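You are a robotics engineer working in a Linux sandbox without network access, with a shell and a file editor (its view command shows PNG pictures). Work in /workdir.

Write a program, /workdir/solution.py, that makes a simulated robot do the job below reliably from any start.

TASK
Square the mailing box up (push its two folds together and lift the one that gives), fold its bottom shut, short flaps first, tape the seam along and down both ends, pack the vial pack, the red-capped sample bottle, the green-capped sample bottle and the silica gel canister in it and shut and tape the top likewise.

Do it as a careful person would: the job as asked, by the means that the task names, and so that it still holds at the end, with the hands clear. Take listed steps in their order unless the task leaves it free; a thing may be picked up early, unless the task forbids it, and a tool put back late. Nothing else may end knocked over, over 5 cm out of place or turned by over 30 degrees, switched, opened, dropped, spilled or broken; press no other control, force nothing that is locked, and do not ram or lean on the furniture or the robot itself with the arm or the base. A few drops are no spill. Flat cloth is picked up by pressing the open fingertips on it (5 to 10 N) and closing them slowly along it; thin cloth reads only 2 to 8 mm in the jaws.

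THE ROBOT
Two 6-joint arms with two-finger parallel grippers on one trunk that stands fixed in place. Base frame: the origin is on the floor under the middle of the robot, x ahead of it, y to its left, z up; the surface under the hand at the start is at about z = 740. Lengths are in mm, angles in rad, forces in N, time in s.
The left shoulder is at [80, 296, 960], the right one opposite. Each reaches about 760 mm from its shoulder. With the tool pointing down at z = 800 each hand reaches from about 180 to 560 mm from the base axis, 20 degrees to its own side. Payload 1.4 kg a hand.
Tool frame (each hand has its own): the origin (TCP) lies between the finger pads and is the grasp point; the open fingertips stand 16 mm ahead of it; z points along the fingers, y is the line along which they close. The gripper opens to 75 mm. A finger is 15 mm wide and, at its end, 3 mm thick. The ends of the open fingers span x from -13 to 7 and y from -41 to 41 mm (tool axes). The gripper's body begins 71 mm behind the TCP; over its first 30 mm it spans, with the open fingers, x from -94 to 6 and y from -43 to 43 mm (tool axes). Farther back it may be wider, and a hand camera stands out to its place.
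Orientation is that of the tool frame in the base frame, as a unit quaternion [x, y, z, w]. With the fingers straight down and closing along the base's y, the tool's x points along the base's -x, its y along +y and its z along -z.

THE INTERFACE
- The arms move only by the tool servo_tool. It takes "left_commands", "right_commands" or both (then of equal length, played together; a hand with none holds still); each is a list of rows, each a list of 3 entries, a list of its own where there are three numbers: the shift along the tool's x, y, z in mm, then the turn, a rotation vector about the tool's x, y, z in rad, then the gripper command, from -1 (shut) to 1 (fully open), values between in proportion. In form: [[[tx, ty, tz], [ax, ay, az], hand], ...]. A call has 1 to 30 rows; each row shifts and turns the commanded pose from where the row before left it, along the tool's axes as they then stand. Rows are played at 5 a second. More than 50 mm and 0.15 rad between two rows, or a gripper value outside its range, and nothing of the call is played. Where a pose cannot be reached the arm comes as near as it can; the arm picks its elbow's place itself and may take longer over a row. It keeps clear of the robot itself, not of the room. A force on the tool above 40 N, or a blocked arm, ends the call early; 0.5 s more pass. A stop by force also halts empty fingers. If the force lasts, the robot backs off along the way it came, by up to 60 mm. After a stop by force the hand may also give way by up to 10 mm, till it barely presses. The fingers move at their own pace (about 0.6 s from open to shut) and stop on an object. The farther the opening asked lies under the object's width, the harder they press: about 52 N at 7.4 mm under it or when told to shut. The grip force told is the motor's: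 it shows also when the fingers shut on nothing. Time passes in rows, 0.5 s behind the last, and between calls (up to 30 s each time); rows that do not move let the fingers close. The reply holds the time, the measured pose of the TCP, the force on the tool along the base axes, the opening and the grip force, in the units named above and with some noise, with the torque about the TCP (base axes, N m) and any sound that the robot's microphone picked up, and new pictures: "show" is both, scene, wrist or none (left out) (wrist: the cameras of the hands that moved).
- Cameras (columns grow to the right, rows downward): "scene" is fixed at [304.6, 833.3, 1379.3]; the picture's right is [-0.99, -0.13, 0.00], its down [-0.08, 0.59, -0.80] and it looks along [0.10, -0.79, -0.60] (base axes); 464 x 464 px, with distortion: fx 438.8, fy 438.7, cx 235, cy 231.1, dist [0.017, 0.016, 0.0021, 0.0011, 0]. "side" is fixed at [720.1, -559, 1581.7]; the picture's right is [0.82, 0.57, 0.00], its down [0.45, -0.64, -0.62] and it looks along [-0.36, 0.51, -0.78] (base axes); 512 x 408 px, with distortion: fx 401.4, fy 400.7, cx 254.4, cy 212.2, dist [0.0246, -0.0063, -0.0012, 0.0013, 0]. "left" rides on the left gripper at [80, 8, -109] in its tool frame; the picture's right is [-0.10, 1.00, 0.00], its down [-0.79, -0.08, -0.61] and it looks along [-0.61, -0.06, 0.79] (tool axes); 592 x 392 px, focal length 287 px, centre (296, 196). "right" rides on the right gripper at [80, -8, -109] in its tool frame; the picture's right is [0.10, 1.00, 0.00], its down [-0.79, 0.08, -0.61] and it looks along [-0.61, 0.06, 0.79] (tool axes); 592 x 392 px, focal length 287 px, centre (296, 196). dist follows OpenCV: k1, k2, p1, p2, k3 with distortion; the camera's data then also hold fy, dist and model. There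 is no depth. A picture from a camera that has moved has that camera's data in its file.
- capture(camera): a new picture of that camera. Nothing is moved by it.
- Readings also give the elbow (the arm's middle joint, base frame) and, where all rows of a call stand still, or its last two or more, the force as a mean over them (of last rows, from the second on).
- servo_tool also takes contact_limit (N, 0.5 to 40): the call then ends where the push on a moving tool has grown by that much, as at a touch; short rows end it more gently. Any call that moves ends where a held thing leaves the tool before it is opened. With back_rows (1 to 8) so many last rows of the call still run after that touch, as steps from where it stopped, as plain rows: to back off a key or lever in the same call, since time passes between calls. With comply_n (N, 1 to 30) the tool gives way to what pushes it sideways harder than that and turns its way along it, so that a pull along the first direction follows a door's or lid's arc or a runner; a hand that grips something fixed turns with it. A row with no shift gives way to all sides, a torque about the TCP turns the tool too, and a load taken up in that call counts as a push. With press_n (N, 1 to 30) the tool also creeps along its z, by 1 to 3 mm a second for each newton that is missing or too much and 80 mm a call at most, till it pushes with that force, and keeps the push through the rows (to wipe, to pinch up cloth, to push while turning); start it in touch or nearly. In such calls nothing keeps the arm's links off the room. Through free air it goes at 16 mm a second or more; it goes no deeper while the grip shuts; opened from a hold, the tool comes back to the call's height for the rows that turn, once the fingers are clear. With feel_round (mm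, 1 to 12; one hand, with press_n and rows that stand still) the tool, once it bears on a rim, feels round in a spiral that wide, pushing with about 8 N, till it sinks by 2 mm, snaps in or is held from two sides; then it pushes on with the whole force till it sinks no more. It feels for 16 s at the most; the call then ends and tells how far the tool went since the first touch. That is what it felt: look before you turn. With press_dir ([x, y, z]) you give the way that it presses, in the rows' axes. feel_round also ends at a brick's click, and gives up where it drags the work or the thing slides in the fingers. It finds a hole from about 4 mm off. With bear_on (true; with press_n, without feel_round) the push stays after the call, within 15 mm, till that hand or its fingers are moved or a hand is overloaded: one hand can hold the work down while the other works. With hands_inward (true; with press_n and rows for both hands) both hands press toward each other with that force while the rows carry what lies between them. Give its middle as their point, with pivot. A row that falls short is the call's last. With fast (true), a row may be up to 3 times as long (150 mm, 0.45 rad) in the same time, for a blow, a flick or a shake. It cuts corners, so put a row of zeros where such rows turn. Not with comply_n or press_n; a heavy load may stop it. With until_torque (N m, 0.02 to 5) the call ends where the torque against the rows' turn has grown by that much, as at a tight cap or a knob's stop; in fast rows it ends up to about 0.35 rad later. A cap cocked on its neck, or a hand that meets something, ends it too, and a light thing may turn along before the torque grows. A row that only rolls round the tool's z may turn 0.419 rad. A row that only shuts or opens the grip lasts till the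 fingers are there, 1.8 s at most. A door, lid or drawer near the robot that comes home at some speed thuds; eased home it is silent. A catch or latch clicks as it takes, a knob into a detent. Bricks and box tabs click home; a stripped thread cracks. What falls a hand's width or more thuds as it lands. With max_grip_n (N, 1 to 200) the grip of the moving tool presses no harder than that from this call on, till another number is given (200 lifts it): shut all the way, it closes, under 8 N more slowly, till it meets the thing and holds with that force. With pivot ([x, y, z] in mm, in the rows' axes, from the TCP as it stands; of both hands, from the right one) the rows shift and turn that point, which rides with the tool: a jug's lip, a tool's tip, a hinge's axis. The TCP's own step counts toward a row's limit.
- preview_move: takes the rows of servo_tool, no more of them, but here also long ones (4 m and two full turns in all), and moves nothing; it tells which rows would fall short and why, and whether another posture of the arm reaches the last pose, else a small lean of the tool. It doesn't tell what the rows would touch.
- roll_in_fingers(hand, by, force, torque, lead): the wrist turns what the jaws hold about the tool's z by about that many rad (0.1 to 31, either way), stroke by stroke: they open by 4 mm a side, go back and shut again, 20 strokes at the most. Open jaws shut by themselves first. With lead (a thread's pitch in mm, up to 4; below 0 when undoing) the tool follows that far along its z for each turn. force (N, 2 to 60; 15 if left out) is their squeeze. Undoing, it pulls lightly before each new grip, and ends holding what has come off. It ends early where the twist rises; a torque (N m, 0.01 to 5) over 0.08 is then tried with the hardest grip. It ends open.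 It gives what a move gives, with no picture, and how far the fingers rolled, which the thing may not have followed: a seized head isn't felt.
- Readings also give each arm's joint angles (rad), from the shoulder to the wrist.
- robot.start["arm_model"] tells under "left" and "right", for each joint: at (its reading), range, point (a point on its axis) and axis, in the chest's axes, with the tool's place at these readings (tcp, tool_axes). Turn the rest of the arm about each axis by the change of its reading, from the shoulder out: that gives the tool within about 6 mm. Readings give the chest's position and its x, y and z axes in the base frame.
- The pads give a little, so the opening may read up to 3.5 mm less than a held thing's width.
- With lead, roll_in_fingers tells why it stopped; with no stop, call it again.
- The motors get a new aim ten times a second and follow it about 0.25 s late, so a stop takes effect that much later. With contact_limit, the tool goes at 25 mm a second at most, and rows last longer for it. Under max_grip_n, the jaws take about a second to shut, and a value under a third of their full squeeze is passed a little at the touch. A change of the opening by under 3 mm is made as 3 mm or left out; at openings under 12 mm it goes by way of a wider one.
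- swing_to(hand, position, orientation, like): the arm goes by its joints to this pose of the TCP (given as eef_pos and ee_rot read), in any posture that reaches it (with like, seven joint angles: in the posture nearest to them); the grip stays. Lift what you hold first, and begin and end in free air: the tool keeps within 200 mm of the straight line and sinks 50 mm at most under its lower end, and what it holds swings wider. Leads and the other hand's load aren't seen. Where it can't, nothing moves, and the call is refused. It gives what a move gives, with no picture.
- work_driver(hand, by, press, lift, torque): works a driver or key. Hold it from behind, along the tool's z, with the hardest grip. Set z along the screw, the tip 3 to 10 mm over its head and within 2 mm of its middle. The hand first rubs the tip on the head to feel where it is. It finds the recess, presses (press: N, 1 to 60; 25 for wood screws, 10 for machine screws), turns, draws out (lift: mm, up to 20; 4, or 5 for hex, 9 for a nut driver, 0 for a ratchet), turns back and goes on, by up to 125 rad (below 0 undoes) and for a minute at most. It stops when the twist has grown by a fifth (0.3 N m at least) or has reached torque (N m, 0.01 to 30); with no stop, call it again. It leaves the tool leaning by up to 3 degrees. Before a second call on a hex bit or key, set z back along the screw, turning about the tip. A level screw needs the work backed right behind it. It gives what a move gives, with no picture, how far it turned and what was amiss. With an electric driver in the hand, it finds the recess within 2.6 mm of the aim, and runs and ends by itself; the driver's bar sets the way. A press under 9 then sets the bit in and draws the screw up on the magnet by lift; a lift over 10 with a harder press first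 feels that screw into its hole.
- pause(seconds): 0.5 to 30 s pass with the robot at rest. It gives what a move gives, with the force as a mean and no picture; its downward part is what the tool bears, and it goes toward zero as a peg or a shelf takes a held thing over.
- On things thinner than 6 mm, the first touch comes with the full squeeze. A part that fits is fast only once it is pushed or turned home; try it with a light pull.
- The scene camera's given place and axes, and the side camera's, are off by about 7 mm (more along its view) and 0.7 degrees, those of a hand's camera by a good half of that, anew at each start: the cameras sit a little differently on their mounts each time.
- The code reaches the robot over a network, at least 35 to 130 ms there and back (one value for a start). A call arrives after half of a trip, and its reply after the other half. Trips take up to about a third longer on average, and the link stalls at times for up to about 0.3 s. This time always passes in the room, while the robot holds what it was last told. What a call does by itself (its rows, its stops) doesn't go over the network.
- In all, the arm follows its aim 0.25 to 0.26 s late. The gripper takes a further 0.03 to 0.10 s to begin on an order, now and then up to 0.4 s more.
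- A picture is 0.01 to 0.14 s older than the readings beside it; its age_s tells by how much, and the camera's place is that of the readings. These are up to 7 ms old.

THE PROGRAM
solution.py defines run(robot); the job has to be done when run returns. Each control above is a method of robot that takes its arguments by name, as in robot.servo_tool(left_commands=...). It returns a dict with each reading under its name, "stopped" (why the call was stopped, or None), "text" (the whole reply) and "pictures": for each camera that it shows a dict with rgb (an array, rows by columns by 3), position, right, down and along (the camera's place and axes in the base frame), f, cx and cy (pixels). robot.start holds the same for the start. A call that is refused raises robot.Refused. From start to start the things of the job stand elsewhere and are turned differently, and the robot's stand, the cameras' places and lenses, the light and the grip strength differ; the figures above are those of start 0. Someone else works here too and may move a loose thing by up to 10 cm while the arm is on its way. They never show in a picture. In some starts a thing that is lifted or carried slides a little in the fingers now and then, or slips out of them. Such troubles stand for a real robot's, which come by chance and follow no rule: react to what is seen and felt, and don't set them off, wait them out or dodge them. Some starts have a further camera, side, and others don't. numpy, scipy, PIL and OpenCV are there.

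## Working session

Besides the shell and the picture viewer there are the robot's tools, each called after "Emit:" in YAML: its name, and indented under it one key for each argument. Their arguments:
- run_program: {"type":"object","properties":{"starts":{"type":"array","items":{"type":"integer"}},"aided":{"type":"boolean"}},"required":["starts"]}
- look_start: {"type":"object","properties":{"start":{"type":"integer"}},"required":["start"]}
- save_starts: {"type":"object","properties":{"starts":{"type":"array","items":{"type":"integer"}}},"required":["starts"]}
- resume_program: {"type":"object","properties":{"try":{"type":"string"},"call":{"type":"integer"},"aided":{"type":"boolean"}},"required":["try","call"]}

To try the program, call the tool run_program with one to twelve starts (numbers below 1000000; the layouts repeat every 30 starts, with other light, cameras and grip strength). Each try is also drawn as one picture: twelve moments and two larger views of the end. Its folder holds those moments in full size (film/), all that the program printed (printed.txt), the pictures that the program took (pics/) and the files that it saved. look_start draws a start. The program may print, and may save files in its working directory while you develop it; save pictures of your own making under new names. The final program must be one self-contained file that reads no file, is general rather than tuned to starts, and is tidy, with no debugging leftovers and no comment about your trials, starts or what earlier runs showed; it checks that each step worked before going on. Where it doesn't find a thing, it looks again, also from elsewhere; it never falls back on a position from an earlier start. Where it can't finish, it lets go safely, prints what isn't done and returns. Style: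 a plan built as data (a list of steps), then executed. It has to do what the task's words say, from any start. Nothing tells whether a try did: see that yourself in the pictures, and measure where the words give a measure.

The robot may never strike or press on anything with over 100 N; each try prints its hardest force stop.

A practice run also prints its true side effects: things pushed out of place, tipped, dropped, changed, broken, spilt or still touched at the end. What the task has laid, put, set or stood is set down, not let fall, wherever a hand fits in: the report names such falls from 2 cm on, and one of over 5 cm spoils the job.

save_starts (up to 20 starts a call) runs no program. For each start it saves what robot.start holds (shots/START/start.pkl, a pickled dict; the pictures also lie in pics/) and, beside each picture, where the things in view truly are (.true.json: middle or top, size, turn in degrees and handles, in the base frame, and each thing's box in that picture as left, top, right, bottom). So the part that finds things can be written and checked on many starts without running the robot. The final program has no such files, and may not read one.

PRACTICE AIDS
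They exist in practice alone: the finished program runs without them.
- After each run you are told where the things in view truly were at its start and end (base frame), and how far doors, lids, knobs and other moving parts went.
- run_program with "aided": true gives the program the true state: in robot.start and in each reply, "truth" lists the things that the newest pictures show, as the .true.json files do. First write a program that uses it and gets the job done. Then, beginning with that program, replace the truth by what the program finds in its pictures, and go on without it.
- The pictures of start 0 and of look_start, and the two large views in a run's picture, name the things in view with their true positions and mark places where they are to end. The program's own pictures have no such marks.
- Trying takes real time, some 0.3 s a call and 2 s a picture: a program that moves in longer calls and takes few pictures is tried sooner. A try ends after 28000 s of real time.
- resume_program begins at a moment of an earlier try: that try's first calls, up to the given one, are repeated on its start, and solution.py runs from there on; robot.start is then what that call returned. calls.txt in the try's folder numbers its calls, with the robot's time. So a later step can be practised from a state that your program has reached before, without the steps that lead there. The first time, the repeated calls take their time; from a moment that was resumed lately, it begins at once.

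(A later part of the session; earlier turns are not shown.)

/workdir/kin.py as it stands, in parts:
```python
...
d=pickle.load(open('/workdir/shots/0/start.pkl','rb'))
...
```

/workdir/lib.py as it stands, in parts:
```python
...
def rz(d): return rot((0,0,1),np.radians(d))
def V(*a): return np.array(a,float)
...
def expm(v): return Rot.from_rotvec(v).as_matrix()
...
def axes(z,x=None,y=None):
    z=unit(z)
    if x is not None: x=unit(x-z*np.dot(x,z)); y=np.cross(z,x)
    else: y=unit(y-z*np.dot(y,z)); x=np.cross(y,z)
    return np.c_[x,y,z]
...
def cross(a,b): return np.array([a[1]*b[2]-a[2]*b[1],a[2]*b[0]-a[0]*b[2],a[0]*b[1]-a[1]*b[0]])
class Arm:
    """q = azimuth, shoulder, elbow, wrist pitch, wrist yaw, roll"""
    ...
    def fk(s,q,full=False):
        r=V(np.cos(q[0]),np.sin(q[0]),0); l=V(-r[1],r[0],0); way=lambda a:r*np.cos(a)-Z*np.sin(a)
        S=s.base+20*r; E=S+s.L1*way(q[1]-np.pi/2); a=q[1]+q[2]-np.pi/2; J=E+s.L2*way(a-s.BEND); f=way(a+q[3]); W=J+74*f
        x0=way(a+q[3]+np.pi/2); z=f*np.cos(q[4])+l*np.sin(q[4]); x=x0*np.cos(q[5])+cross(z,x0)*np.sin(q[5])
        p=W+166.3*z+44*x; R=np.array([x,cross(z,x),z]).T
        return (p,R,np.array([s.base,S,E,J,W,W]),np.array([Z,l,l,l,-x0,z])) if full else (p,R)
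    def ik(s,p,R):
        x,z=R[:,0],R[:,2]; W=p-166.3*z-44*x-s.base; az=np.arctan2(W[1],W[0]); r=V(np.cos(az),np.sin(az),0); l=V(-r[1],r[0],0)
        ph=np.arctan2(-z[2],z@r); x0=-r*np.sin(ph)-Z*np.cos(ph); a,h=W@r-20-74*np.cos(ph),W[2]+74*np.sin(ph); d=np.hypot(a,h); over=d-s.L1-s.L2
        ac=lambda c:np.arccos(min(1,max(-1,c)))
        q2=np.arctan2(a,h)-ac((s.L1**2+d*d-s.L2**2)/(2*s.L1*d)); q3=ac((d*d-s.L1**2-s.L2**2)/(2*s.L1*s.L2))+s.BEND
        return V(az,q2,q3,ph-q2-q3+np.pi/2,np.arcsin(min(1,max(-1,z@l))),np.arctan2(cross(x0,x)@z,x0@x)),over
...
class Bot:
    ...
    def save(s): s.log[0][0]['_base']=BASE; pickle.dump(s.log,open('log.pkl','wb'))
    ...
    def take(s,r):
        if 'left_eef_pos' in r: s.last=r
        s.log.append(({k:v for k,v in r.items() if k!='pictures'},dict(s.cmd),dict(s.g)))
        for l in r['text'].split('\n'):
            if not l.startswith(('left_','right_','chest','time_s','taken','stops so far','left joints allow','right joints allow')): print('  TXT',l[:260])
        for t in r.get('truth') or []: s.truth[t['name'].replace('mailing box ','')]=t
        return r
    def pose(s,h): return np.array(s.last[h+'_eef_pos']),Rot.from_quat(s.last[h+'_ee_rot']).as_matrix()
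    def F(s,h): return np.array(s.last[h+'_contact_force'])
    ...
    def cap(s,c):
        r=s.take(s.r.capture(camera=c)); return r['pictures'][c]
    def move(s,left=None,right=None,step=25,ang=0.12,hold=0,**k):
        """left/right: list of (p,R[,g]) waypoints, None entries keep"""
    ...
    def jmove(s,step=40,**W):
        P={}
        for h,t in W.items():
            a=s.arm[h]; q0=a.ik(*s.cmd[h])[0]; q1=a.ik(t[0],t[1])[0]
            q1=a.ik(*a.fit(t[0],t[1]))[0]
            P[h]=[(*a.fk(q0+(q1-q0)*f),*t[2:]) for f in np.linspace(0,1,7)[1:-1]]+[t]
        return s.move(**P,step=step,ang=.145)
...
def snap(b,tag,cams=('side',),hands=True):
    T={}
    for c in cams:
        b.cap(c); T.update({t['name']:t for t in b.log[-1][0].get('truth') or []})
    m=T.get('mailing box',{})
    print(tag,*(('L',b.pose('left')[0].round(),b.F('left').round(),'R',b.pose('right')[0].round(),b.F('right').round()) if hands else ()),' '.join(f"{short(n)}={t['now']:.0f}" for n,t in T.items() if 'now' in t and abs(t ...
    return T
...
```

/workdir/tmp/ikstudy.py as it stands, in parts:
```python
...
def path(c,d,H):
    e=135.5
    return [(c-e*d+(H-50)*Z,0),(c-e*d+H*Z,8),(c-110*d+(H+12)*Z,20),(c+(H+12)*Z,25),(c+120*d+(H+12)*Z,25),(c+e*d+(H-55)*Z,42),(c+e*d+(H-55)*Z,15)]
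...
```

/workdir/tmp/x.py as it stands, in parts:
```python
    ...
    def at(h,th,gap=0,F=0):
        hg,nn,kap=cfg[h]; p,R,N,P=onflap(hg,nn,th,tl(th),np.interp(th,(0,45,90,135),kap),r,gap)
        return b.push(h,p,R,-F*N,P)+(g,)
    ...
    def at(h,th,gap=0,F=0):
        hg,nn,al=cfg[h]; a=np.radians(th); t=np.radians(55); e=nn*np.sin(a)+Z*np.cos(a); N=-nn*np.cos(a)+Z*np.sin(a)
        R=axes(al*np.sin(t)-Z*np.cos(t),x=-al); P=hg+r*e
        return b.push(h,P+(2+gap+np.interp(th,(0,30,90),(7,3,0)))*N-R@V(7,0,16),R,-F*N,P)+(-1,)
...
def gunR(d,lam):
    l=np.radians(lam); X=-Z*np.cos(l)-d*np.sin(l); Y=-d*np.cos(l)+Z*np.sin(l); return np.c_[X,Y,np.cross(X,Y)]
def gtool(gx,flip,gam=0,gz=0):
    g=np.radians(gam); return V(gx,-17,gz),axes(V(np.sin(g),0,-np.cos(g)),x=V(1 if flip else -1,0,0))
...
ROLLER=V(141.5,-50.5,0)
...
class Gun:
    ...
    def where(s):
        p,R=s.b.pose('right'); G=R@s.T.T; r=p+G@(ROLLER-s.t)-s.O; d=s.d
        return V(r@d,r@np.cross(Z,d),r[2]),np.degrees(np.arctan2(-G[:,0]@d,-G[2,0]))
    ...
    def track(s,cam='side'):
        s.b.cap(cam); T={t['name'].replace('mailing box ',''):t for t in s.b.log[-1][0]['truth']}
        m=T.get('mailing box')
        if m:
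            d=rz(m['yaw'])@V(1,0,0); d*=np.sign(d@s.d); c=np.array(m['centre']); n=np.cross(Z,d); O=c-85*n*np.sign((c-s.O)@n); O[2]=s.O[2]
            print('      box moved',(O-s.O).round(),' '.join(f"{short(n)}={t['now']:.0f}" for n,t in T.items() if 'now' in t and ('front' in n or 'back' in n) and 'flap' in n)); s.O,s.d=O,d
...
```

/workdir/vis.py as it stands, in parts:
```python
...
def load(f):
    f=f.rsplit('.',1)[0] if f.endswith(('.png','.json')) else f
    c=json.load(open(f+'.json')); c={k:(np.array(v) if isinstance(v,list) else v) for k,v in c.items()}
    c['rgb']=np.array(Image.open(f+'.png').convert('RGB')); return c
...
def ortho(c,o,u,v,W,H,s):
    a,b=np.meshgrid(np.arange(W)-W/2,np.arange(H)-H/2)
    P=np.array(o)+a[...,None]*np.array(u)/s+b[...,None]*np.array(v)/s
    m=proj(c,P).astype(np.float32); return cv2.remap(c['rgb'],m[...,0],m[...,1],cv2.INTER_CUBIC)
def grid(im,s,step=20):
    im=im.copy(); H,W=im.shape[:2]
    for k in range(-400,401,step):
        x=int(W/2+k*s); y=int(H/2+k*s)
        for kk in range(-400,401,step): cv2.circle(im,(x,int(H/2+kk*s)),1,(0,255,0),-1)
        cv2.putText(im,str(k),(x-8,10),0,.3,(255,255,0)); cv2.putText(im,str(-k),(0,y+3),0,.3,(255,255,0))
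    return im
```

View /workdir/tmp/m.png

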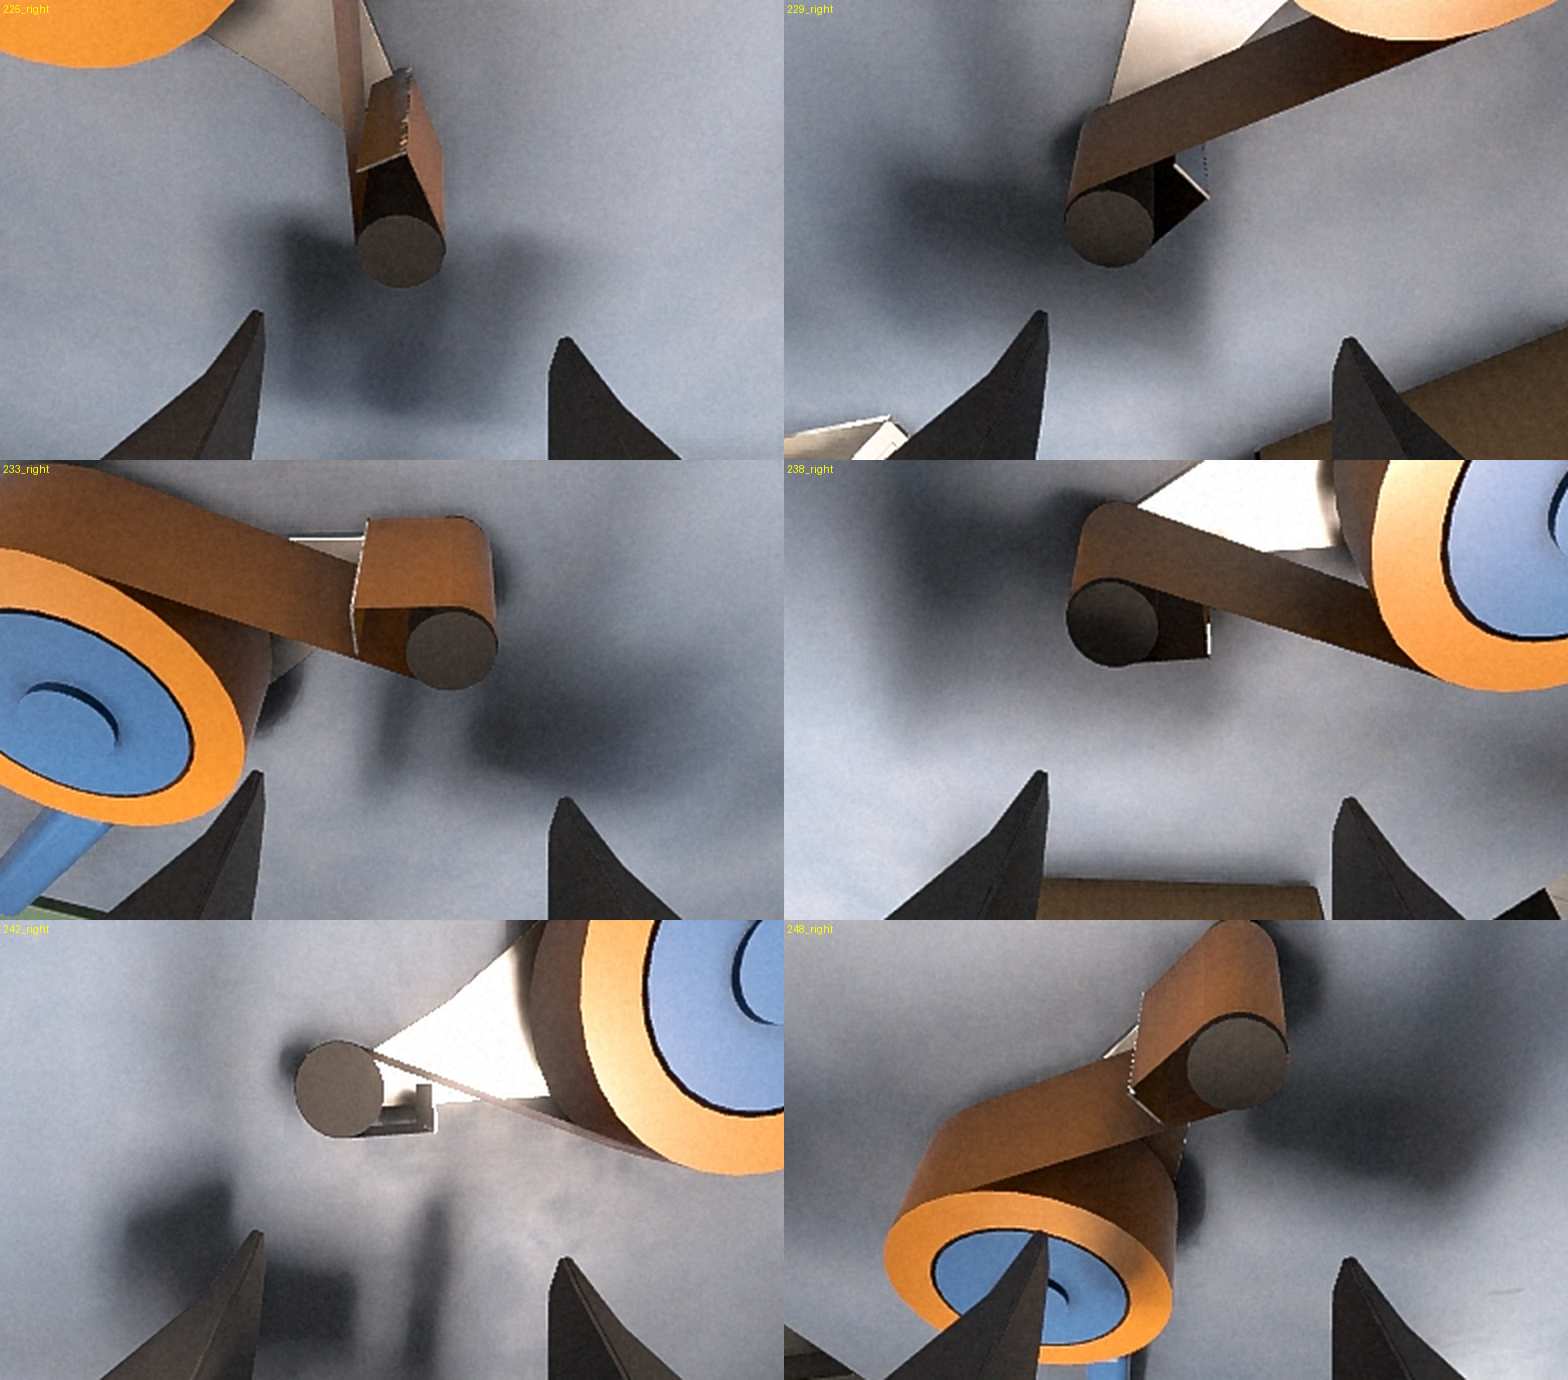

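```bash
cd /workdir; cat > tmp/a.py <<'E'
import sys; sys.path.insert(0,'.'); from vis import *
a=np.radians(69); X=np.array([np.cos(a),np.sin(a),0]); Y=np.array([-np.sin(a),np.cos(a),0]); c=np.array([478,-429,796.])
ims=[]
for n in (229,238,242):
    im=ortho(load(f'runs/037_start0/pics/{n}_right'),c+110*X-20*Y,X,-Y,520,480,4)
    for x in range(50,175,10):
        for y in range(-80,40,10): cv2.circle(im,(int(260+4*(x-110)),int(240-4*(y+20))),1,(0,255,0),-1)
        cv2.putText(im,str(x),(int(252+4*(x-110)),10),0,.35,(255,0,0))
    for y in range(-80,40,10): cv2.putText(im,str(y),(0,int(243-4*(y+20))),0,.35,(255,0,0))
    ims.append(im)
Image.fromarray(np.hstack(ims)).save('tmp/m.png')
E
python3 tmp/a.py
```

```text
(no output)
```

View /workdir/tmp/m.png

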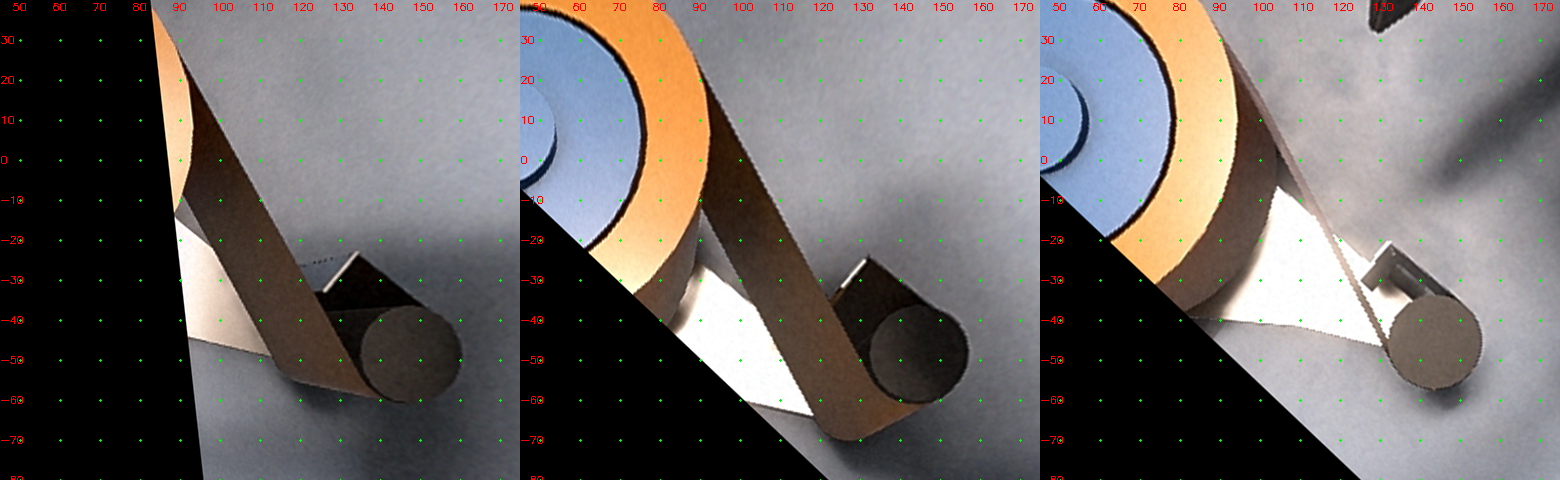

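```bash
cd /workdir; tail -9 runs/034_start0/calls.txt | tr '\n' ';'; cat > exp/e16.py <<'E'
def gtrue(b,O,d):
    t=b.truth['blue tape gun']; c=np.array(t['centre']); v=np.array(t['handles'][0])-c; lam=np.degrees(np.arctan2(v@d,v[2]))-10.1
    r=c+gunR(d,lam)@ROLLER-O; return V(r@d,r@np.cross(Z,d),r[2]).round(),round(lam)
class Gun(Gun):
    def go(s,x,z,lam,Fd=0,Fz=0,step=8,n=0,**k):
        s.b.move(right=s.at(x,z,lam,Fd,Fz,n),step=step,ang=.06,hold=3,**k); w,l=s.where()
        print((x,z,lam,Fd,Fz),'->',w.round(),'true',*gtrue(s.b,s.O,s.d),'F',s.b.F('right').round())
def lookleft(b):
    h=rz(-95)@V(1,0,0); R=axes(h*np.sin(.75)-Z*np.cos(.75),x=-h); b.jmove(left=(V(500,290,880),R))
def main(b):
    O=V(441-3,-38+1,927); d=rz(110)@V(1,0,0); g=Gun(b,O,d)
    g.go(-10,14,5,0,8); g.go(15,14,5,0,8)
    p,R=b.pose('left'); b.move(left=[(p+15*Z,R),(p+40*Z+80*d,R)]); lookleft(b); g.track()
    for x in (40,65,90,112): g.go(x,14,5,0,8)
    b.cap('left'); g.go(112,14,30,0,7); g.go(115,14,50,0,6); g.track(); b.cap('left')
    g.go(125,14,50,0,4); g.go(135,10,50,0,2); b.cap('left'); g.go(142,0,50,0,0);  g.go(142,-20,50,0,0); b.cap('left'); g.go(134,-20,50,-1,0); g.track(); g.go(134,-45,50,-1,0); b.cap('left'); g.track()
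E
cat exp/fold2.py exp/gun.py exp/e16.py > tmp/x.py; ./mk tmp/x.py 34 219
```

```text
215 328.1 s servo_tool;216 328.2 s capture;217 331.5 s servo_tool;218 334.5 s servo_tool;219 334.6 s capture;220 337.3 s servo_tool;221 339.5 s servo_tool;222 339.6 s capture;223 339.8 s capture;/workdir/runs/034_start0 None 219 334.6 s capture
```

Emit:
resume_program:
  try: "034_start0"
  call: 219
  aided: true

```text
start 0: the program ran to its end; ended at 366 s after 25 calls; force stops 0; side effects: post gun is still touched; picture: runs/038_start0/film.png
truly, at the start (base frame, mm): mailing box middle [427.0, 32.0, 742.0], turned -87.0 degrees; vial pack middle [358.0, 258.0, 759.0], turned -87.0 degrees; mailing box inside top [383.0, 30.0, 828.0], turned -87.0 degrees; red-capped sample bottle middle [301.0, -331.0, 775.0], turned -74.0 degrees; green-capped sample bottle middle [554.0, 244.0, 775.0], turned 61.0 degrees; silica gel canister middle [598.0, 375.0, 761.0], turned -93.0 degrees; mailing box back bottom flap middle [341.0, -142.0, 752.0], turned to 0.0 degrees (shut 90.0, open 0.0); mailing box right bottom flap middle [347.0, -177.0, 745.0], turned to -0.0 degrees (shut 90.0, open 0.0); mailing box back wall middle [435.0, -138.0, 752.0], turned to 178.0 degrees (shut 90.0, open 0.0); mailing box right wall middle [437.0, -173.0, 745.0], turned to 2.0 degrees (shut 90.0, open 0.0); mailing box front bottom flap middle [333.0, 28.0, 742.0], turned to 0.0 degrees (shut 90.0, open 0.0); mailing box left bottom flap middle [336.0, 63.0, 749.0], turned to 0.0 degrees (shut 90.0, open 0.0); mailing box left wall middle [426.0, 67.0, 749.0], turned to 2.0 degrees (shut 90.0, open 0.0); mailing box back top flap middle [529.0, -133.0, 752.0],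 turned to 0.0 degrees (shut 90.0, open 0.0); mailing box right top flap middle [527.0, -169.0, 745.0], turned to -0.0 degrees (shut 90.0, open 0.0); mailing box front top flap middle [521.0, 36.0, 742.0], turned to 0.0 degrees (shut 90.0, open 0.0)
truly, at the end (base frame, mm): mailing box middle [359.0, -67.0, 876.0], turned -69.0 degrees; vial pack middle [358.0, 258.0, 759.0], turned -87.0 degrees; mailing box inside top [440.0, -36.0, 921.0], turned -69.0 degrees; red-capped sample bottle middle [301.0, -331.0, 775.0], turned -74.0 degrees; green-capped sample bottle middle [554.0, 245.0, 775.0], turned 62.0 degrees; silica gel canister middle [598.0, 375.0, 761.0], turned -93.0 degrees; blue tape gun middle [359.0, 147.0, 1067.0], turned -75.0 degrees; mailing box left wall middle [398.0, 77.0, 876.0], turned to 89.1 degrees (shut 90.0, open 0.0); mailing box left bottom flap middle [413.0, 36.0, 919.0], turned to 96.2 degrees (shut 90.0, open 0.0); mailing box left top flap middle [398.0, 76.0, 787.0], turned to 1.0 degrees (shut 90.0, open 0.0); mailing box back wall middle [523.0, -8.0, 876.0], turned to 90.9 degrees (shut 90.0, open 0.0); mailing box front bottom flap middle [399.0, -52.0, 927.0], turned to 90.5 degrees (shut 90.0, open 0.0); mailing box back bottom flap middle [482.0, -23.0, 927.0], turned to 89.8 degrees (shut 90.0, open 0.0); mailing box back top flap middle [522.0, -9.0, 783.0], turned to 0.9 degrees (shut 90.0, open 0.0); mailing box right bottom flap middle [469.0, -112.0, 913.0], turned to 103.2 degrees (shut 90.0, open 0.0); mailing box front top flap middle [359.0, -67.0, 783.0], turned to 0.6 degrees (shut 90.0, open 0.0)
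truly, parts that move: mailing box back bottom flap turns from 90 (shut) to 0 (open) degrees: 0 at the start, 0 to 89.8 on the way, 89.8 at the end; mailing box right bottom flap turns from 90 (shut) to 0 (open) degrees: -0 at the start, -0 to 103.2 on the way, 103.2 at the end; mailing box back wall turns from 90 (shut) to 0 (open) degrees: 178 at the start, 90.9 to 178 on the way, 90.9 at the end; mailing box right wall turns from 90 (shut) to 0 (open) degrees: 2 at the start, 2 to 89.1 on the way, 89.1 at the end; mailing box front bottom flap turns from 90 (shut) to 0 (open) degrees: 0 at the start, 0 to 90.6 on the way, 90.5 at the end; mailing box left bottom flap turns from 90 (shut) to 0 (open) degrees: 0 at the start, 0 to 96.2 on the way, 96.2 at the end; mailing box left wall turns from 90 (shut) to 0 (open) degrees: 2 at the start, 2 to 89.1 on the way, 89.1 at the end; mailing box back top flap turns from 90 (shut) to 0 (open) degrees: 0 at the start, -0.2 to 1.3 on the way, 0.9 at the end
(-10, 14, 5, 0, 8) -> [-19.  -2.  20.] true [-23.   4.  14.] 6 F [ 0. -2.  4.]
  TXT heard: rip
(15, 14, 5, 0, 8) -> [ 5. -2. 20.] true [-0.  4. 15.] 6 F [-1. -3.  3.]
  TXT heard: rip
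      box moved [-2.  0.  0.] bbf=90 fbf=90 btf=-0 ftf=2
  TXT heard: rip
(40, 14, 5, 0, 8) -> [33. -2. 20.] true [27.  4. 14.] 6 F [-1. -1.  2.]
  TXT heard: rip
(65, 14, 5, 0, 8) -> [58. -2. 20.] true [49.  4. 14.] 6 F [ 0. -2.  4.]
  TXT heard: rip
(90, 14, 5, 0, 8) -> [83. -2. 20.] true [76.  4. 14.] 6 F [ 1. -1.  3.]
  TXT heard: rip
(112, 14, 5, 0, 8) -> [104.  -2.  20.] true [95.  3. 13.] 7 F [-0. -2.  3.]
  TXT heard: rip
(112, 14, 30, 0, 7) -> [113.  -2.  20.] true [105.   3.  15.] 31 F [ 0. -0.  3.]
(115, 14, 50, 0, 6) -> [115.   1.  18.] true [110.   6.  13.] 51 F [-0. -3.  1.]
      box moved [2. 0. 0.] fbf=90 bbf=90 btf=1 ftf=1
(125, 14, 50, 0, 4) -> [120.   2.  19.] true [114.   7.  14.] 53 F [-1. -3. -2.]
(135, 10, 50, 0, 2) -> [124.   4.  19.] true [117.   7.  15.] 53 F [-0. -4. -2.]
  TXT right hand out of reach, approached as far as the arm can: row 1 (row 1: the arm would meet the other arm; short by 5.0 mm and 0.017 rad)
STOPPED None
(142, 0, 50, 0, 0) -> [124.   4.  19.] true [117.   7.  15.] 53 F [-1. -3. -2.]
  TXT right hand out of reach, approached as far as the arm can: row 1 (row 1: the arm would meet the other arm; short by 5.0 mm and 0.017 rad)
STOPPED None
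(142, -20, 50, 0, 0) -> [124.   4.  19.] true [117.   8.  14.] 53 F [ 0. -5. -2.]
  TXT right hand out of reach, approached as far as the arm can: row 1 (row 1: the arm would meet the other arm; short by 6.0 mm and 0.017 rad)
STOPPED None
(134, -20, 50, -1, 0) -> [124.   4.  19.] true [117.   8.  14.] 53 F [ 1. -4. -1.]
      box moved [0. 0. 0.] fbf=90 bbf=90 btf=1 ftf=1
  TXT right hand out of reach, approached as far as the arm can: row 1 (row 1: the arm would meet the other arm; short by 8.0 mm and 0.0 rad)
STOPPED None
(134, -45, 50, -1, 0) -> [124.   4.  19.] true [117.   8.  14.] 53 F [-1. -5. -2.]
      box moved [0. 0. 0.] fbf=90 bbf=90 btf=1 ftf=1
```

```bash
cd /workdir; ./pic 38 left 3 0.85
```

```text
5
```

View /workdir/tmp/m.png

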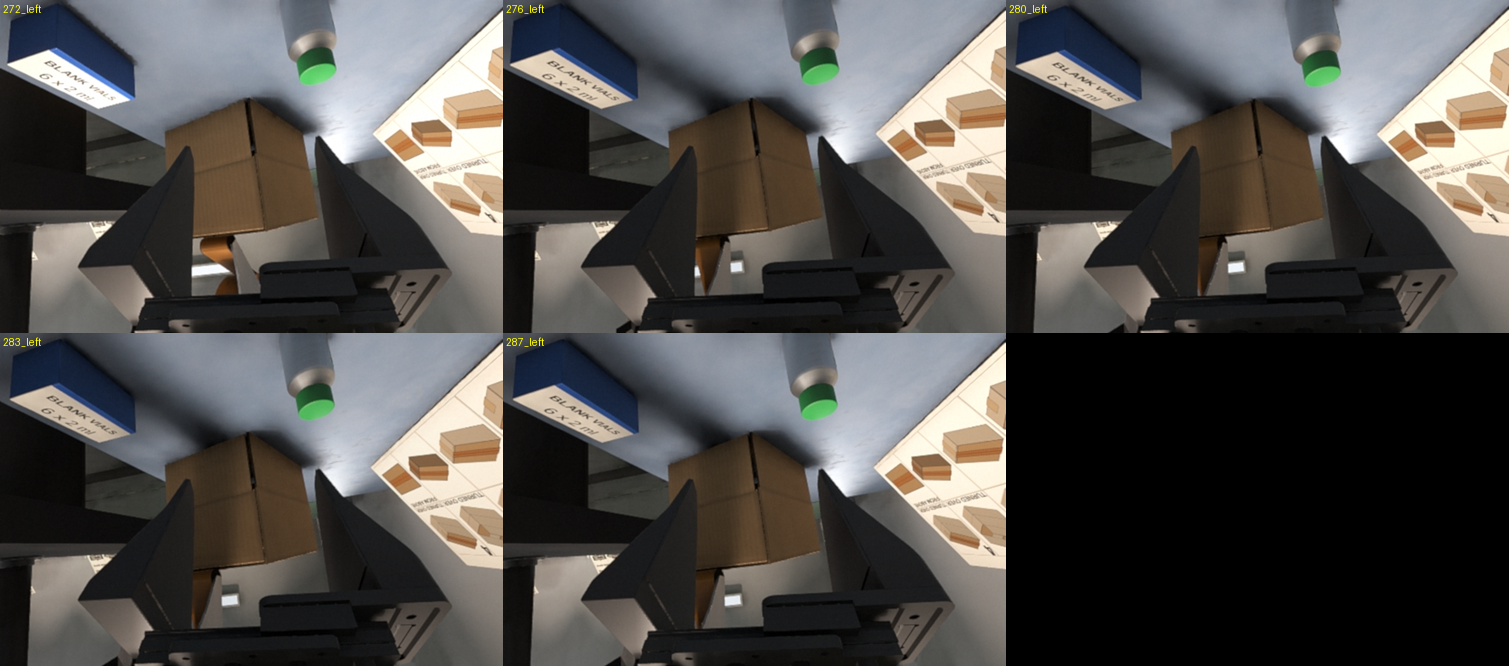

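```bash
cd /workdir; cat > tmp/a.py <<'E'
import sys,glob; sys.path.insert(0,'.'); from vis import *
ims=[]
for f,O in ((sorted(glob.glob('runs/035_start0/pics/*side.png'))[1],(439,-36,929)),(sorted(glob.glob('runs/038_start0/pics/*side.png'))[-1],(440,-37,929))):
    a=np.radians(110.5); d=np.array([np.cos(a),np.sin(a),0]); n=np.array([-d[1],d[0],0])
    ims.append(grid(ortho(load(f),O,d,-n,720,400,2.2),2.2))
Image.fromarray(np.hstack(ims)).save('tmp/m.png')
E
python3 tmp/a.py
```

```text
(no output)
```

View /workdir/tmp/m.png

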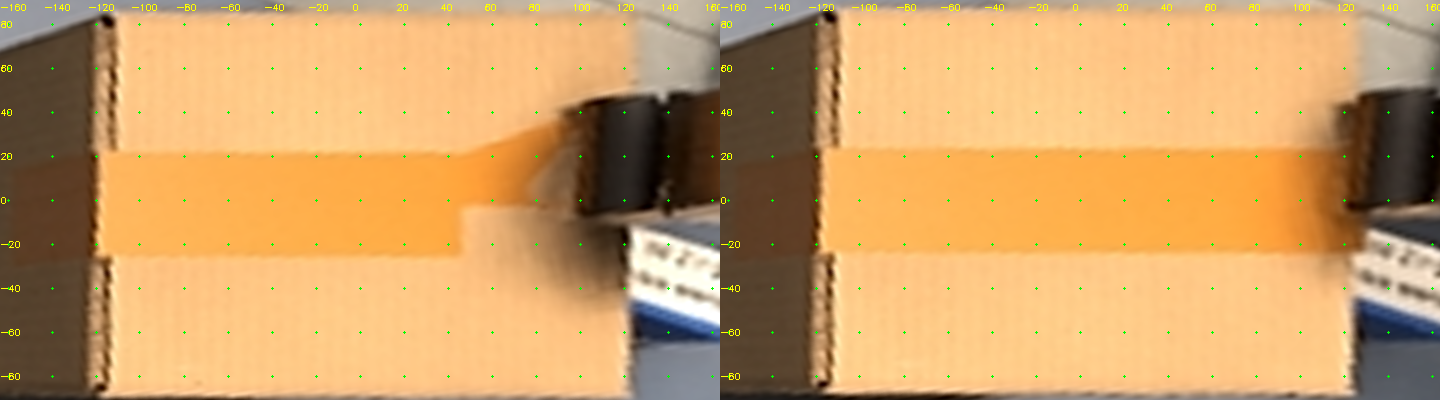

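```bash
cd /workdir; cat >> exp/gun.py <<'E'
def gtrue(b,O,d):
    from scipy.optimize import least_squares
    t=b.truth['blue tape gun']; c=np.array(t['centre']); v=np.array(t['handles'][0])-c; G0=b.pose('right')[1]@gtool(-62,1)[1].T
    def res(w):
        G=expm(w)@G0; hz=np.hypot(*G[:2,0])
        return np.r_[(G@V(-94,-16.8,0)-v)/.5,(np.degrees(np.arccos(G[2,2]))-t['tilt'])/.4,((np.degrees(np.arctan2(G[1,0],G[0,0]))-t['yaw']+180)%360-180)*hz/.4,w/.05]
    G=expm(least_squares(res,np.zeros(3)).x)@G0; r=c+G@ROLLER-O; n=np.cross(Z,d)
    return V(r@d,r@n,r[2]).round(),'lam/skew/tilt',np.degrees(V(np.arctan2(-G[:,0]@d,-G[2,0]),G[:,2]@d,G[2,2])).round()
class Gun(Gun):
    def go(s,x,z,lam,Fd=0,Fz=0,step=8,n=0,**k):
        n0=len(s.b.log); s.b.quiet=True; s.b.move(right=s.at(x,z,lam,Fd,Fz,n),step=step,ang=.06,hold=3,**k); w,l=s.where(); s.b.quiet=False
        h=[l[7:] for e in s.b.log[n0:] for l in e[0]['text'].split('\n') if l.startswith('heard')]
        print((x,n,z,lam,Fd,Fz),'->',w.round(),'true',*gtrue(s.b,s.O,s.d),'F',s.b.F('right').round(),*h); return ' '.join(h)
def parkleft(b):
    p,R=b.pose('left'); b.move(left=[(p+15*Z,R),(p+40*Z+60*rz(110)@V(1,0,0),R)]); b.jmove(left=(V(200,600,900),rz(60)@D))
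E
sed -i "s/if not l.startswith(('left_'/if not (getattr(s,'quiet',0) and l.startswith('heard')) and not l.startswith(('left_'/" lib.py
cat > exp/e16.py <<'E'
def main(b):
    O=V(441-3,-38+1,927); d=rz(110)@V(1,0,0); g=Gun(b,O,d)
    g.go(-10,14,5,0,8,n=-4); g.go(5,14,5,0,8,n=-4)
    parkleft(b); g.track()
    x=5
    for n in (4,10,16,22):
        x+=22; h=g.go(x,14,5,0,8,n=n)
        if 'rip' not in h:
            h=g.go(x+15,14,5,0,8,n=n)
            if 'rip' not in h: b.cap('side'); g.go(x-25,14,5,0,8,n=-5); x-=25; break
            x+=15
    while x<105: x=min(x+25,112); g.go(x,14,5,0,8,n=-6)
    b.cap('side'); g.go(112,14,30,0,7,n=-8); g.go(115,14,50,0,6,n=-10); g.track()
    g.go(130,14,50,0,4,n=-10); g.go(140,10,50,0,2,n=-10); b.cap('scene'); g.go(146,0,50,0,0,n=-10);  g.go(146,-20,50,0,0,n=-10); b.cap('scene'); g.go(138,-20,50,-1,0,n=-10); g.track(); g.go(138,-45,50,-1,0,n=-10); b.cap('scene'); g.track()
E
cat exp/fold2.py exp/gun.py exp/e16.py > tmp/x.py; ./mk tmp/x.py 34 219
```

```text
/workdir/runs/034_start0 None 219 334.6 s capture
```

Emit:
resume_program:
  try: "034_start0"
  call: 219
  aided: true

```text
start 0: the program ran to its end; ended at 380 s after 29 calls; force stops 0; side effects: post gun is still touched; picture: runs/039_start0/film.png
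truly, at the start (base frame, mm): mailing box middle [427.0, 32.0, 742.0], turned -87.0 degrees; vial pack middle [358.0, 258.0, 759.0], turned -87.0 degrees; mailing box inside top [383.0, 30.0, 828.0], turned -87.0 degrees; red-capped sample bottle middle [301.0, -331.0, 775.0], turned -74.0 degrees; green-capped sample bottle middle [554.0, 244.0, 775.0], turned 61.0 degrees; silica gel canister middle [598.0, 375.0, 761.0], turned -93.0 degrees; mailing box back bottom flap middle [341.0, -142.0, 752.0], turned to 0.0 degrees (shut 90.0, open 0.0); mailing box right bottom flap middle [347.0, -177.0, 745.0], turned to -0.0 degrees (shut 90.0, open 0.0); mailing box back wall middle [435.0, -138.0, 752.0], turned to 178.0 degrees (shut 90.0, open 0.0); mailing box right wall middle [437.0, -173.0, 745.0], turned to 2.0 degrees (shut 90.0, open 0.0); mailing box front bottom flap middle [333.0, 28.0, 742.0], turned to 0.0 degrees (shut 90.0, open 0.0); mailing box left bottom flap middle [336.0, 63.0, 749.0], turned to 0.0 degrees (shut 90.0, open 0.0); mailing box left wall middle [426.0, 67.0, 749.0], turned to 2.0 degrees (shut 90.0, open 0.0); mailing box back top flap middle [529.0, -133.0, 752.0], turned to 0.0 degrees (shut 90.0, open 0.0); mailing box right top flap middle [527.0, -169.0, 745.0], turned to -0.0 degrees (shut 90.0, open 0.0); mailing box front top flap middle [521.0, 36.0, 742.0], turned to 0.0 degrees (shut 90.0, open 0.0)
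truly, at the end (base frame, mm): mailing box middle [364.0, -72.0, 876.0], turned -70.0 degrees; vial pack middle [358.0, 258.0, 759.0], turned -87.0 degrees; mailing box inside top [446.0, -42.0, 921.0], turned -70.0 degrees; red-capped sample bottle middle [301.0, -331.0, 775.0], turned -74.0 degrees; green-capped sample bottle middle [554.0, 245.0, 775.0], turned 62.0 degrees; silica gel canister middle [598.0, 375.0, 761.0], turned -93.0 degrees; blue tape gun middle [371.0, 161.0, 1012.0], turned -75.0 degrees; mailing box left wall middle [404.0, 71.0, 876.0], turned to 89.1 degrees (shut 90.0, open 0.0); mailing box left bottom flap middle [419.0, 31.0, 919.0], turned to 96.2 degrees (shut 90.0, open 0.0); mailing box left top flap middle [405.0, 71.0, 787.0], turned to 1.0 degrees (shut 90.0, open 0.0); mailing box front bottom flap middle [405.0, -57.0, 927.0], turned to 90.5 degrees (shut 90.0, open 0.0); mailing box back bottom flap middle [487.0, -29.0, 927.0], turned to 89.6 degrees (shut 90.0, open 0.0); mailing box back wall middle [528.0, -15.0, 876.0], turned to 90.9 degrees (shut 90.0, open 0.0); mailing box right bottom flap middle [474.0, -118.0, 914.0], turned to 103.0 degrees (shut 90.0, open 0.0); mailing box back top flap middle [527.0, -15.0, 783.0], turned to 1.4 degrees (shut 90.0, open 0.0); mailing box front top flap middle [364.0, -72.0, 783.0], turned to -0.0 degrees (shut 90.0, open 0.0)
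truly, parts that move: mailing box back bottom flap turns from 90 (shut) to 0 (open) degrees: 0 at the start, 0 to 89.7 on the way, 89.6 at the end; mailing box right bottom flap turns from 90 (shut) to 0 (open) degrees: -0 at the start, -0 to 103.2 on the way, 103 at the end; mailing box back wall turns from 90 (shut) to 0 (open) degrees: 178 at the start, 90.9 to 178 on the way, 90.9 at the end; mailing box right wall turns from 90 (shut) to 0 (open) degrees: 2 at the start, 2 to 89.1 on the way, 89.1 at the end; mailing box front bottom flap turns from 90 (shut) to 0 (open) degrees: 0 at the start, 0 to 90.6 on the way, 90.5 at the end; mailing box left bottom flap turns from 90 (shut) to 0 (open) degrees: 0 at the start, 0 to 96.2 on the way, 96.2 at the end; mailing box left wall turns from 90 (shut) to 0 (open) degrees: 2 at the start, 2 to 89.1 on the way, 89.1 at the end; mailing box back top flap turns from 90 (shut) to 0 (open) degrees: 0 at the start, -0.2 to 3.6 on the way, 1.4 at the end
(-10, -4, 14, 5, 0, 8) -> [-18.  -6.  20.] true [-22.   4.  14.] lam/skew/tilt [6. 2. 2.] F [-1. -2.  4.]
(5, -4, 14, 5, 0, 8) -> [-4. -5. 20.] true [-9.  5. 14.] lam/skew/tilt [6. 0. 2.] F [-1. -3.  3.] rip
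      box moved [-2.  0.  0.] bbf=90 fbf=90 btf=-0
(27, 4, 14, 5, 0, 8) -> [20.  1. 20.] true [15. 12. 14.] lam/skew/tilt [6. 1. 2.] F [ 0. -1.  4.] rip
(49, 10, 14, 5, 0, 8) -> [42.  8. 19.] true [36. 18. 13.] lam/skew/tilt [6. 1. 2.] F [-1. -1.  3.]
(64, 10, 14, 5, 0, 8) -> [56.  9. 19.] true [48. 19. 13.] lam/skew/tilt [7. 0. 2.] F [ 0. -2.  3.]
(24, -5, 14, 5, 0, 8) -> [37. -3. 19.] true [37.  9. 14.] lam/skew/tilt [ 4. -1.  3.] F [-2.  1.  4.]
(49, -6, 14, 5, 0, 8) -> [42. -3. 19.] true [38.  8. 13.] lam/skew/tilt [5. 3. 3.] F [-2. -3.  5.]
(74, -6, 14, 5, 0, 8) -> [63. -4. 19.] true [56.  8. 14.] lam/skew/tilt [7. 3. 3.] F [-1. -2.  4.]
(99, -6, 14, 5, 0, 8) -> [88. -4. 19.] true [82.  8. 14.] lam/skew/tilt [7. 3. 3.] F [-2. -3.  4.]
(112, -6, 14, 5, 0, 8) -> [101.  -4.  19.] true [93.  8. 13.] lam/skew/tilt [8. 2. 3.] F [-1. -2.  4.]
(112, -8, 14, 30, 0, 7) -> [107.  -6.  19.] true [100.   9.  13.] lam/skew/tilt [32.  4.  2.] F [-2. -3.  2.]
(115, -10, 14, 50, 0, 6) -> [110.  -6.  18.] true [106.   9.  13.] lam/skew/tilt [52.  4.  2.] F [-0. -2.  1.]
      box moved [6. 2. 0.] fbf=90 bbf=90 ftf=-0 btf=4
(130, -10, 14, 50, 0, 4) -> [118.  -3.  19.] true [115.  12.  13.] lam/skew/tilt [53.  5.  2.] F [-1. -4. -2.]
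(140, -10, 10, 50, 0, 2) -> [140.  -7.   5.] true [137.   8.  -2.] lam/skew/tilt [51.  4.  2.] F [-0. -3. -4.] snap, rip
(146, -10, 0, 50, 0, 0) -> [146. -10.   5.] true [142.   6.  -3.] lam/skew/tilt [51.  3.  2.] F [ 0. -2. -4.]
(146, -10, -20, 50, 0, 0) -> [147. -12. -13.] true [145.   4. -21.] lam/skew/tilt [51.  4.  1.] F [ 0.  0. -3.]
(138, -10, -20, 50, -1, 0) -> [134.  -7. -20.] true [132.   8. -27.] lam/skew/tilt [53.  4.  2.] F [-1.  3. -5.]
      box moved [ 1. -4.  0.] fbf=90 bbf=90 btf=1 ftf=-0
(138, -10, -45, 50, -1, 0) -> [134.  -9. -34.] true [133.   8. -42.] lam/skew/tilt [52.  3.  2.] F [ 0.  1. -3.]
      box moved [ 1. -4.  0.] fbf=90 bbf=90 btf=1 ftf=-0
```

```bash
cd /workdir; ./pic 39 scene 3 2.4 130,70,330,270 -3:
```

```text
3
```

View /workdir/tmp/m.png

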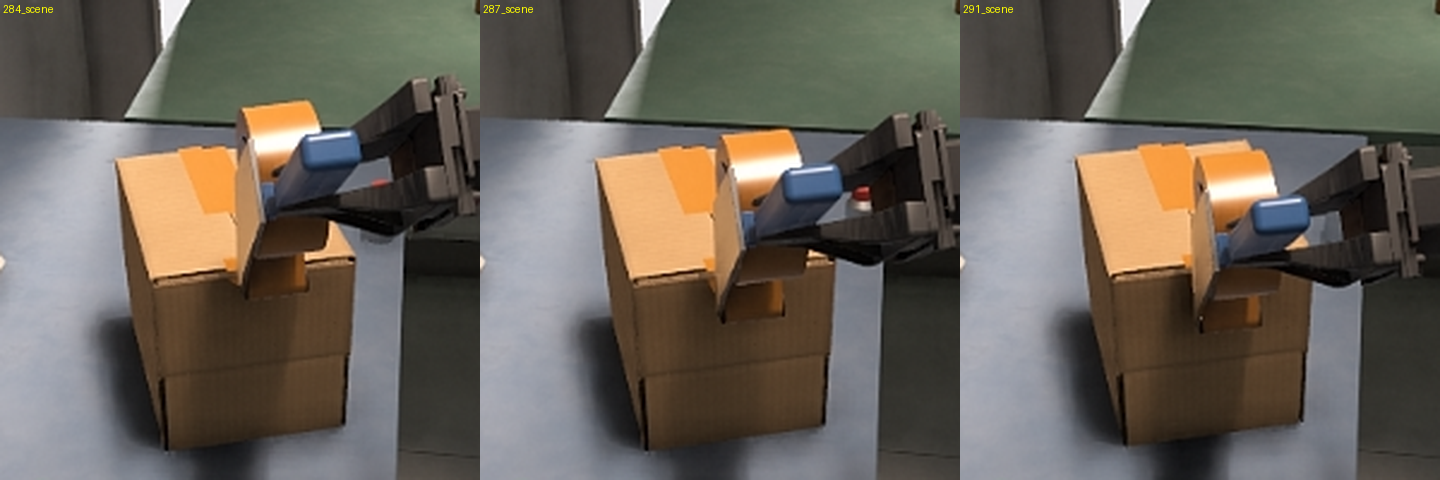

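```bash
cd /workdir
cat > col.py <<'E'
exec(open('/workdir/lib.py').read()); exec(open('/workdir/exp/gun.py').read()); exec(open('/workdir/exp/fold2.py').read())
AL=Arm(V(60,300,959.8)); AR=Arm(V(60,-300,959.8))
def seg(a,b,r,n=6): return np.c_[np.linspace(a,b,n),np.full(n,r)]
def body(A,p,R):
    q,_=A.ik(p,R); p,R,P,ax=A.fk(q,True); B,S,E,J,W,_=P; T=lambda *v:p+R@V(*v)
    a=q[1]+q[2]-np.pi/2; r=V(np.cos(q[0]),np.sin(q[0]),0); up=r*np.sin(a)+Z*np.cos(a)
    return {'upper':seg(S,E,45),'fore':seg(E+55*up,J,45),'wrist':seg(J,W,48,3),'motor':seg(W,T(-44,0,-110),38,3),
      'palm':np.vstack([seg(T(-75,y,-88),T(-10,y,-88),22,3) for y in(-25,25)]),'fing':np.vstack([seg(T(-3,y,10),T(-15,y,-60),10,4) for y in (-40,40)]),'cam':seg(T(0,0,-125),T(80,0,-109),14,3)}
def gunbody(roller,G):
    T=lambda *v:roller+G@(V(*v)-ROLLER)
    return {'handle':seg(T(-145,-17,0),T(-20,-17,0),20),'roll':np.array([[*T(35+28*np.cos(a),7.5+28*np.sin(a),0),30] for a in np.arange(0,6.28,.785)]),'nose':seg(T(90,-35,0),T(135,-45,0),28,3)}
def clear(a,b):
    return min((float((np.linalg.norm(x[:,None,:3]-y[None,:,:3],axis=2)-x[:,None,3]-y[None,:,3]).min()),i,j) for i,x in a.items() for j,y in b.items())
E
cat > tmp/a.py <<'E'
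exec(open('col.py').read())
L=pickle.load(open('runs/038_start0/log.pkl','rb'))
for r,c,g in L[-10:-5]:
    if 'left_eef_pos' in r:
        P={h:(np.array(r[h+'_eef_pos']),Rot.from_quat(r[h+'_ee_rot']).as_matrix()) for h in('left','right')}
        print(clear(body(AL,*P['left']),body(AR,*P['right'])),clear(body(AL,*c['left']),body(AR,*c['right'])))
E
python3 tmp/a.py; cat > tmp/b.py <<'E'
import pickle,glob,json,numpy as np
for s in range(30):
    T={}
    for f in glob.glob(f'shots/{s}/pics/*.true.json'):
        j=json.load(open(f))
        for t in [v for v in j.values() if isinstance(v,list)][0]: T[t['name']]=t
    o=lambda n:(np.round(T[n]['centre'][:2]).astype(int).tolist()+[int(T[n]['yaw'])]) if n in T else None
    print(s,*[str(o(n)).replace(' ','') for n in ('mailing box','blue tape gun','vial pack','red-capped sample bottle','green-capped sample bottle','silica gel canister')])
print(set(T))
E
python3 tmp/b.py
```

```text
(21.977313674871453, 'upper', 'palm') (22.306463686513226, 'upper', 'palm')
(21.9329434623602, 'upper', 'palm') (21.624635460267086, 'upper', 'palm')
(21.803781521412503, 'upper', 'palm') (21.402136839811405, 'upper', 'palm')
0 [427,32,-87] None [358,258,-87] [301,-331,-74] [554,244,61] [598,375,-93]
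1 [535,48,-89] None [325,250,111] [351,-193,-127] [519,242,81] [502,385,-149]
2 [394,6,-84] None [465,317,28] [349,-330,57] [580,234,-140] [610,133,-61]
3 [347,38,-87] None [280,279,114] [366,-313,-150] [546,-62,-119] [607,71,92]
4 [486,57,-101] None [333,297,80] [374,-332,-83] [421,239,177] [514,322,-121]
5 [410,5,-90] None [299,258,142] [260,-325,106] [569,166,134] [525,257,-102]
6 [460,105,-90] None [339,398,92] [452,-242,-43] [435,372,134] [583,292,-120]
7 [460,5,-90] None [518,297,-129] [343,-321,-113] [592,208,61] [486,182,-143]
8 [510,55,-90] None [381,356,120] [465,-274,35] [647,266,-54] [466,230,-140]
9 [361,100,-74] None [440,321,20] [315,-251,160] [551,281,3] [327,369,-86]
10 None None [318,232,128] [398,-347,50] [461,167,-106] [531,186,92]
11 [442,7,-89] None [592,193,38] [412,-353,-10] [636,77,-174] [369,200,58]
12 [439,11,-92] None [480,272,146] [606,-317,-116] [626,257,-30] [587,182,165]
13 [441,11,-3] None [380,309,-81] [495,-197,66] [311,257,-93] [421,194,66]
14 [524,-156,-93] None [403,125,103] [309,-212,-100] [490,183,18] [326,-107,34]
15 [460,5,-90] None [532,170,-170] [312,-313,-61] [638,181,-172] [385,313,95]
16 [493,33,-77] None [559,294,-172] [336,-287,-86] [517,371,166] [383,214,37]
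17 [364,-23,-94] None [351,168,63] [293,-354,-71] [342,255,164] [578,84,-38]
18 [510,46,-87] None [542,305,179] [423,-270,53] [663,296,58] [445,225,28]
19 None None [387,219,98] [301,-335,125] [279,212,-74] [475,181,164]
20 [510,55,-90] None [431,339,-53] [485,-280,120] [642,258,-166] [406,202,-3]
21 [441,33,-68] [497,-418,-1] [408,296,31] [475,-305,94] [596,288,-62] [596,222,-92]
22 [458,144,-86] None [572,382,10] [357,-192,11] [359,326,-171] [475,359,-99]
23 None [424,-406,2] [369,324,-168] [424,-290,141] [309,234,-157] [505,249,-23]
24 [444,116,-90] None [426,388,87] [418,-282,-168] [521,278,31] [550,389,48]
25 [463,33,-117] None [426,357,-124] [262,-266,100] [409,222,156] [514,224,33]
26 [502,-148,-82] None [540,140,-32] [297,-369,-127] [582,48,75] [456,276,-167]
27 [460,55,-90] None [597,324,115] [396,-291,84] [488,313,73] [407,296,-25]
28 [249,-208,-140] None [472,11,-5] [61,-519,-11] [503,-173,-50] [356,-2,9]
29 [460,5,-90] None [397,306,-33] [348,-343,-111] [304,200,-87] [517,288,-144]
{'mailing box', 'mailing box front top flap', 'green-capped sample bottle', 'mailing box left bottom flap', 'mailing box back wall', 'red-capped sample bottle', 'mailing box right bottom flap', 'mailing box right wall', 'mailing box front bottom flap', 'mailing box back top flap', 'silica gel canister', 'mailing box left top flap', 'vial pack', 'mailing box left wall', 'mailing box back bottom flap', 'mailing box inside'}
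```

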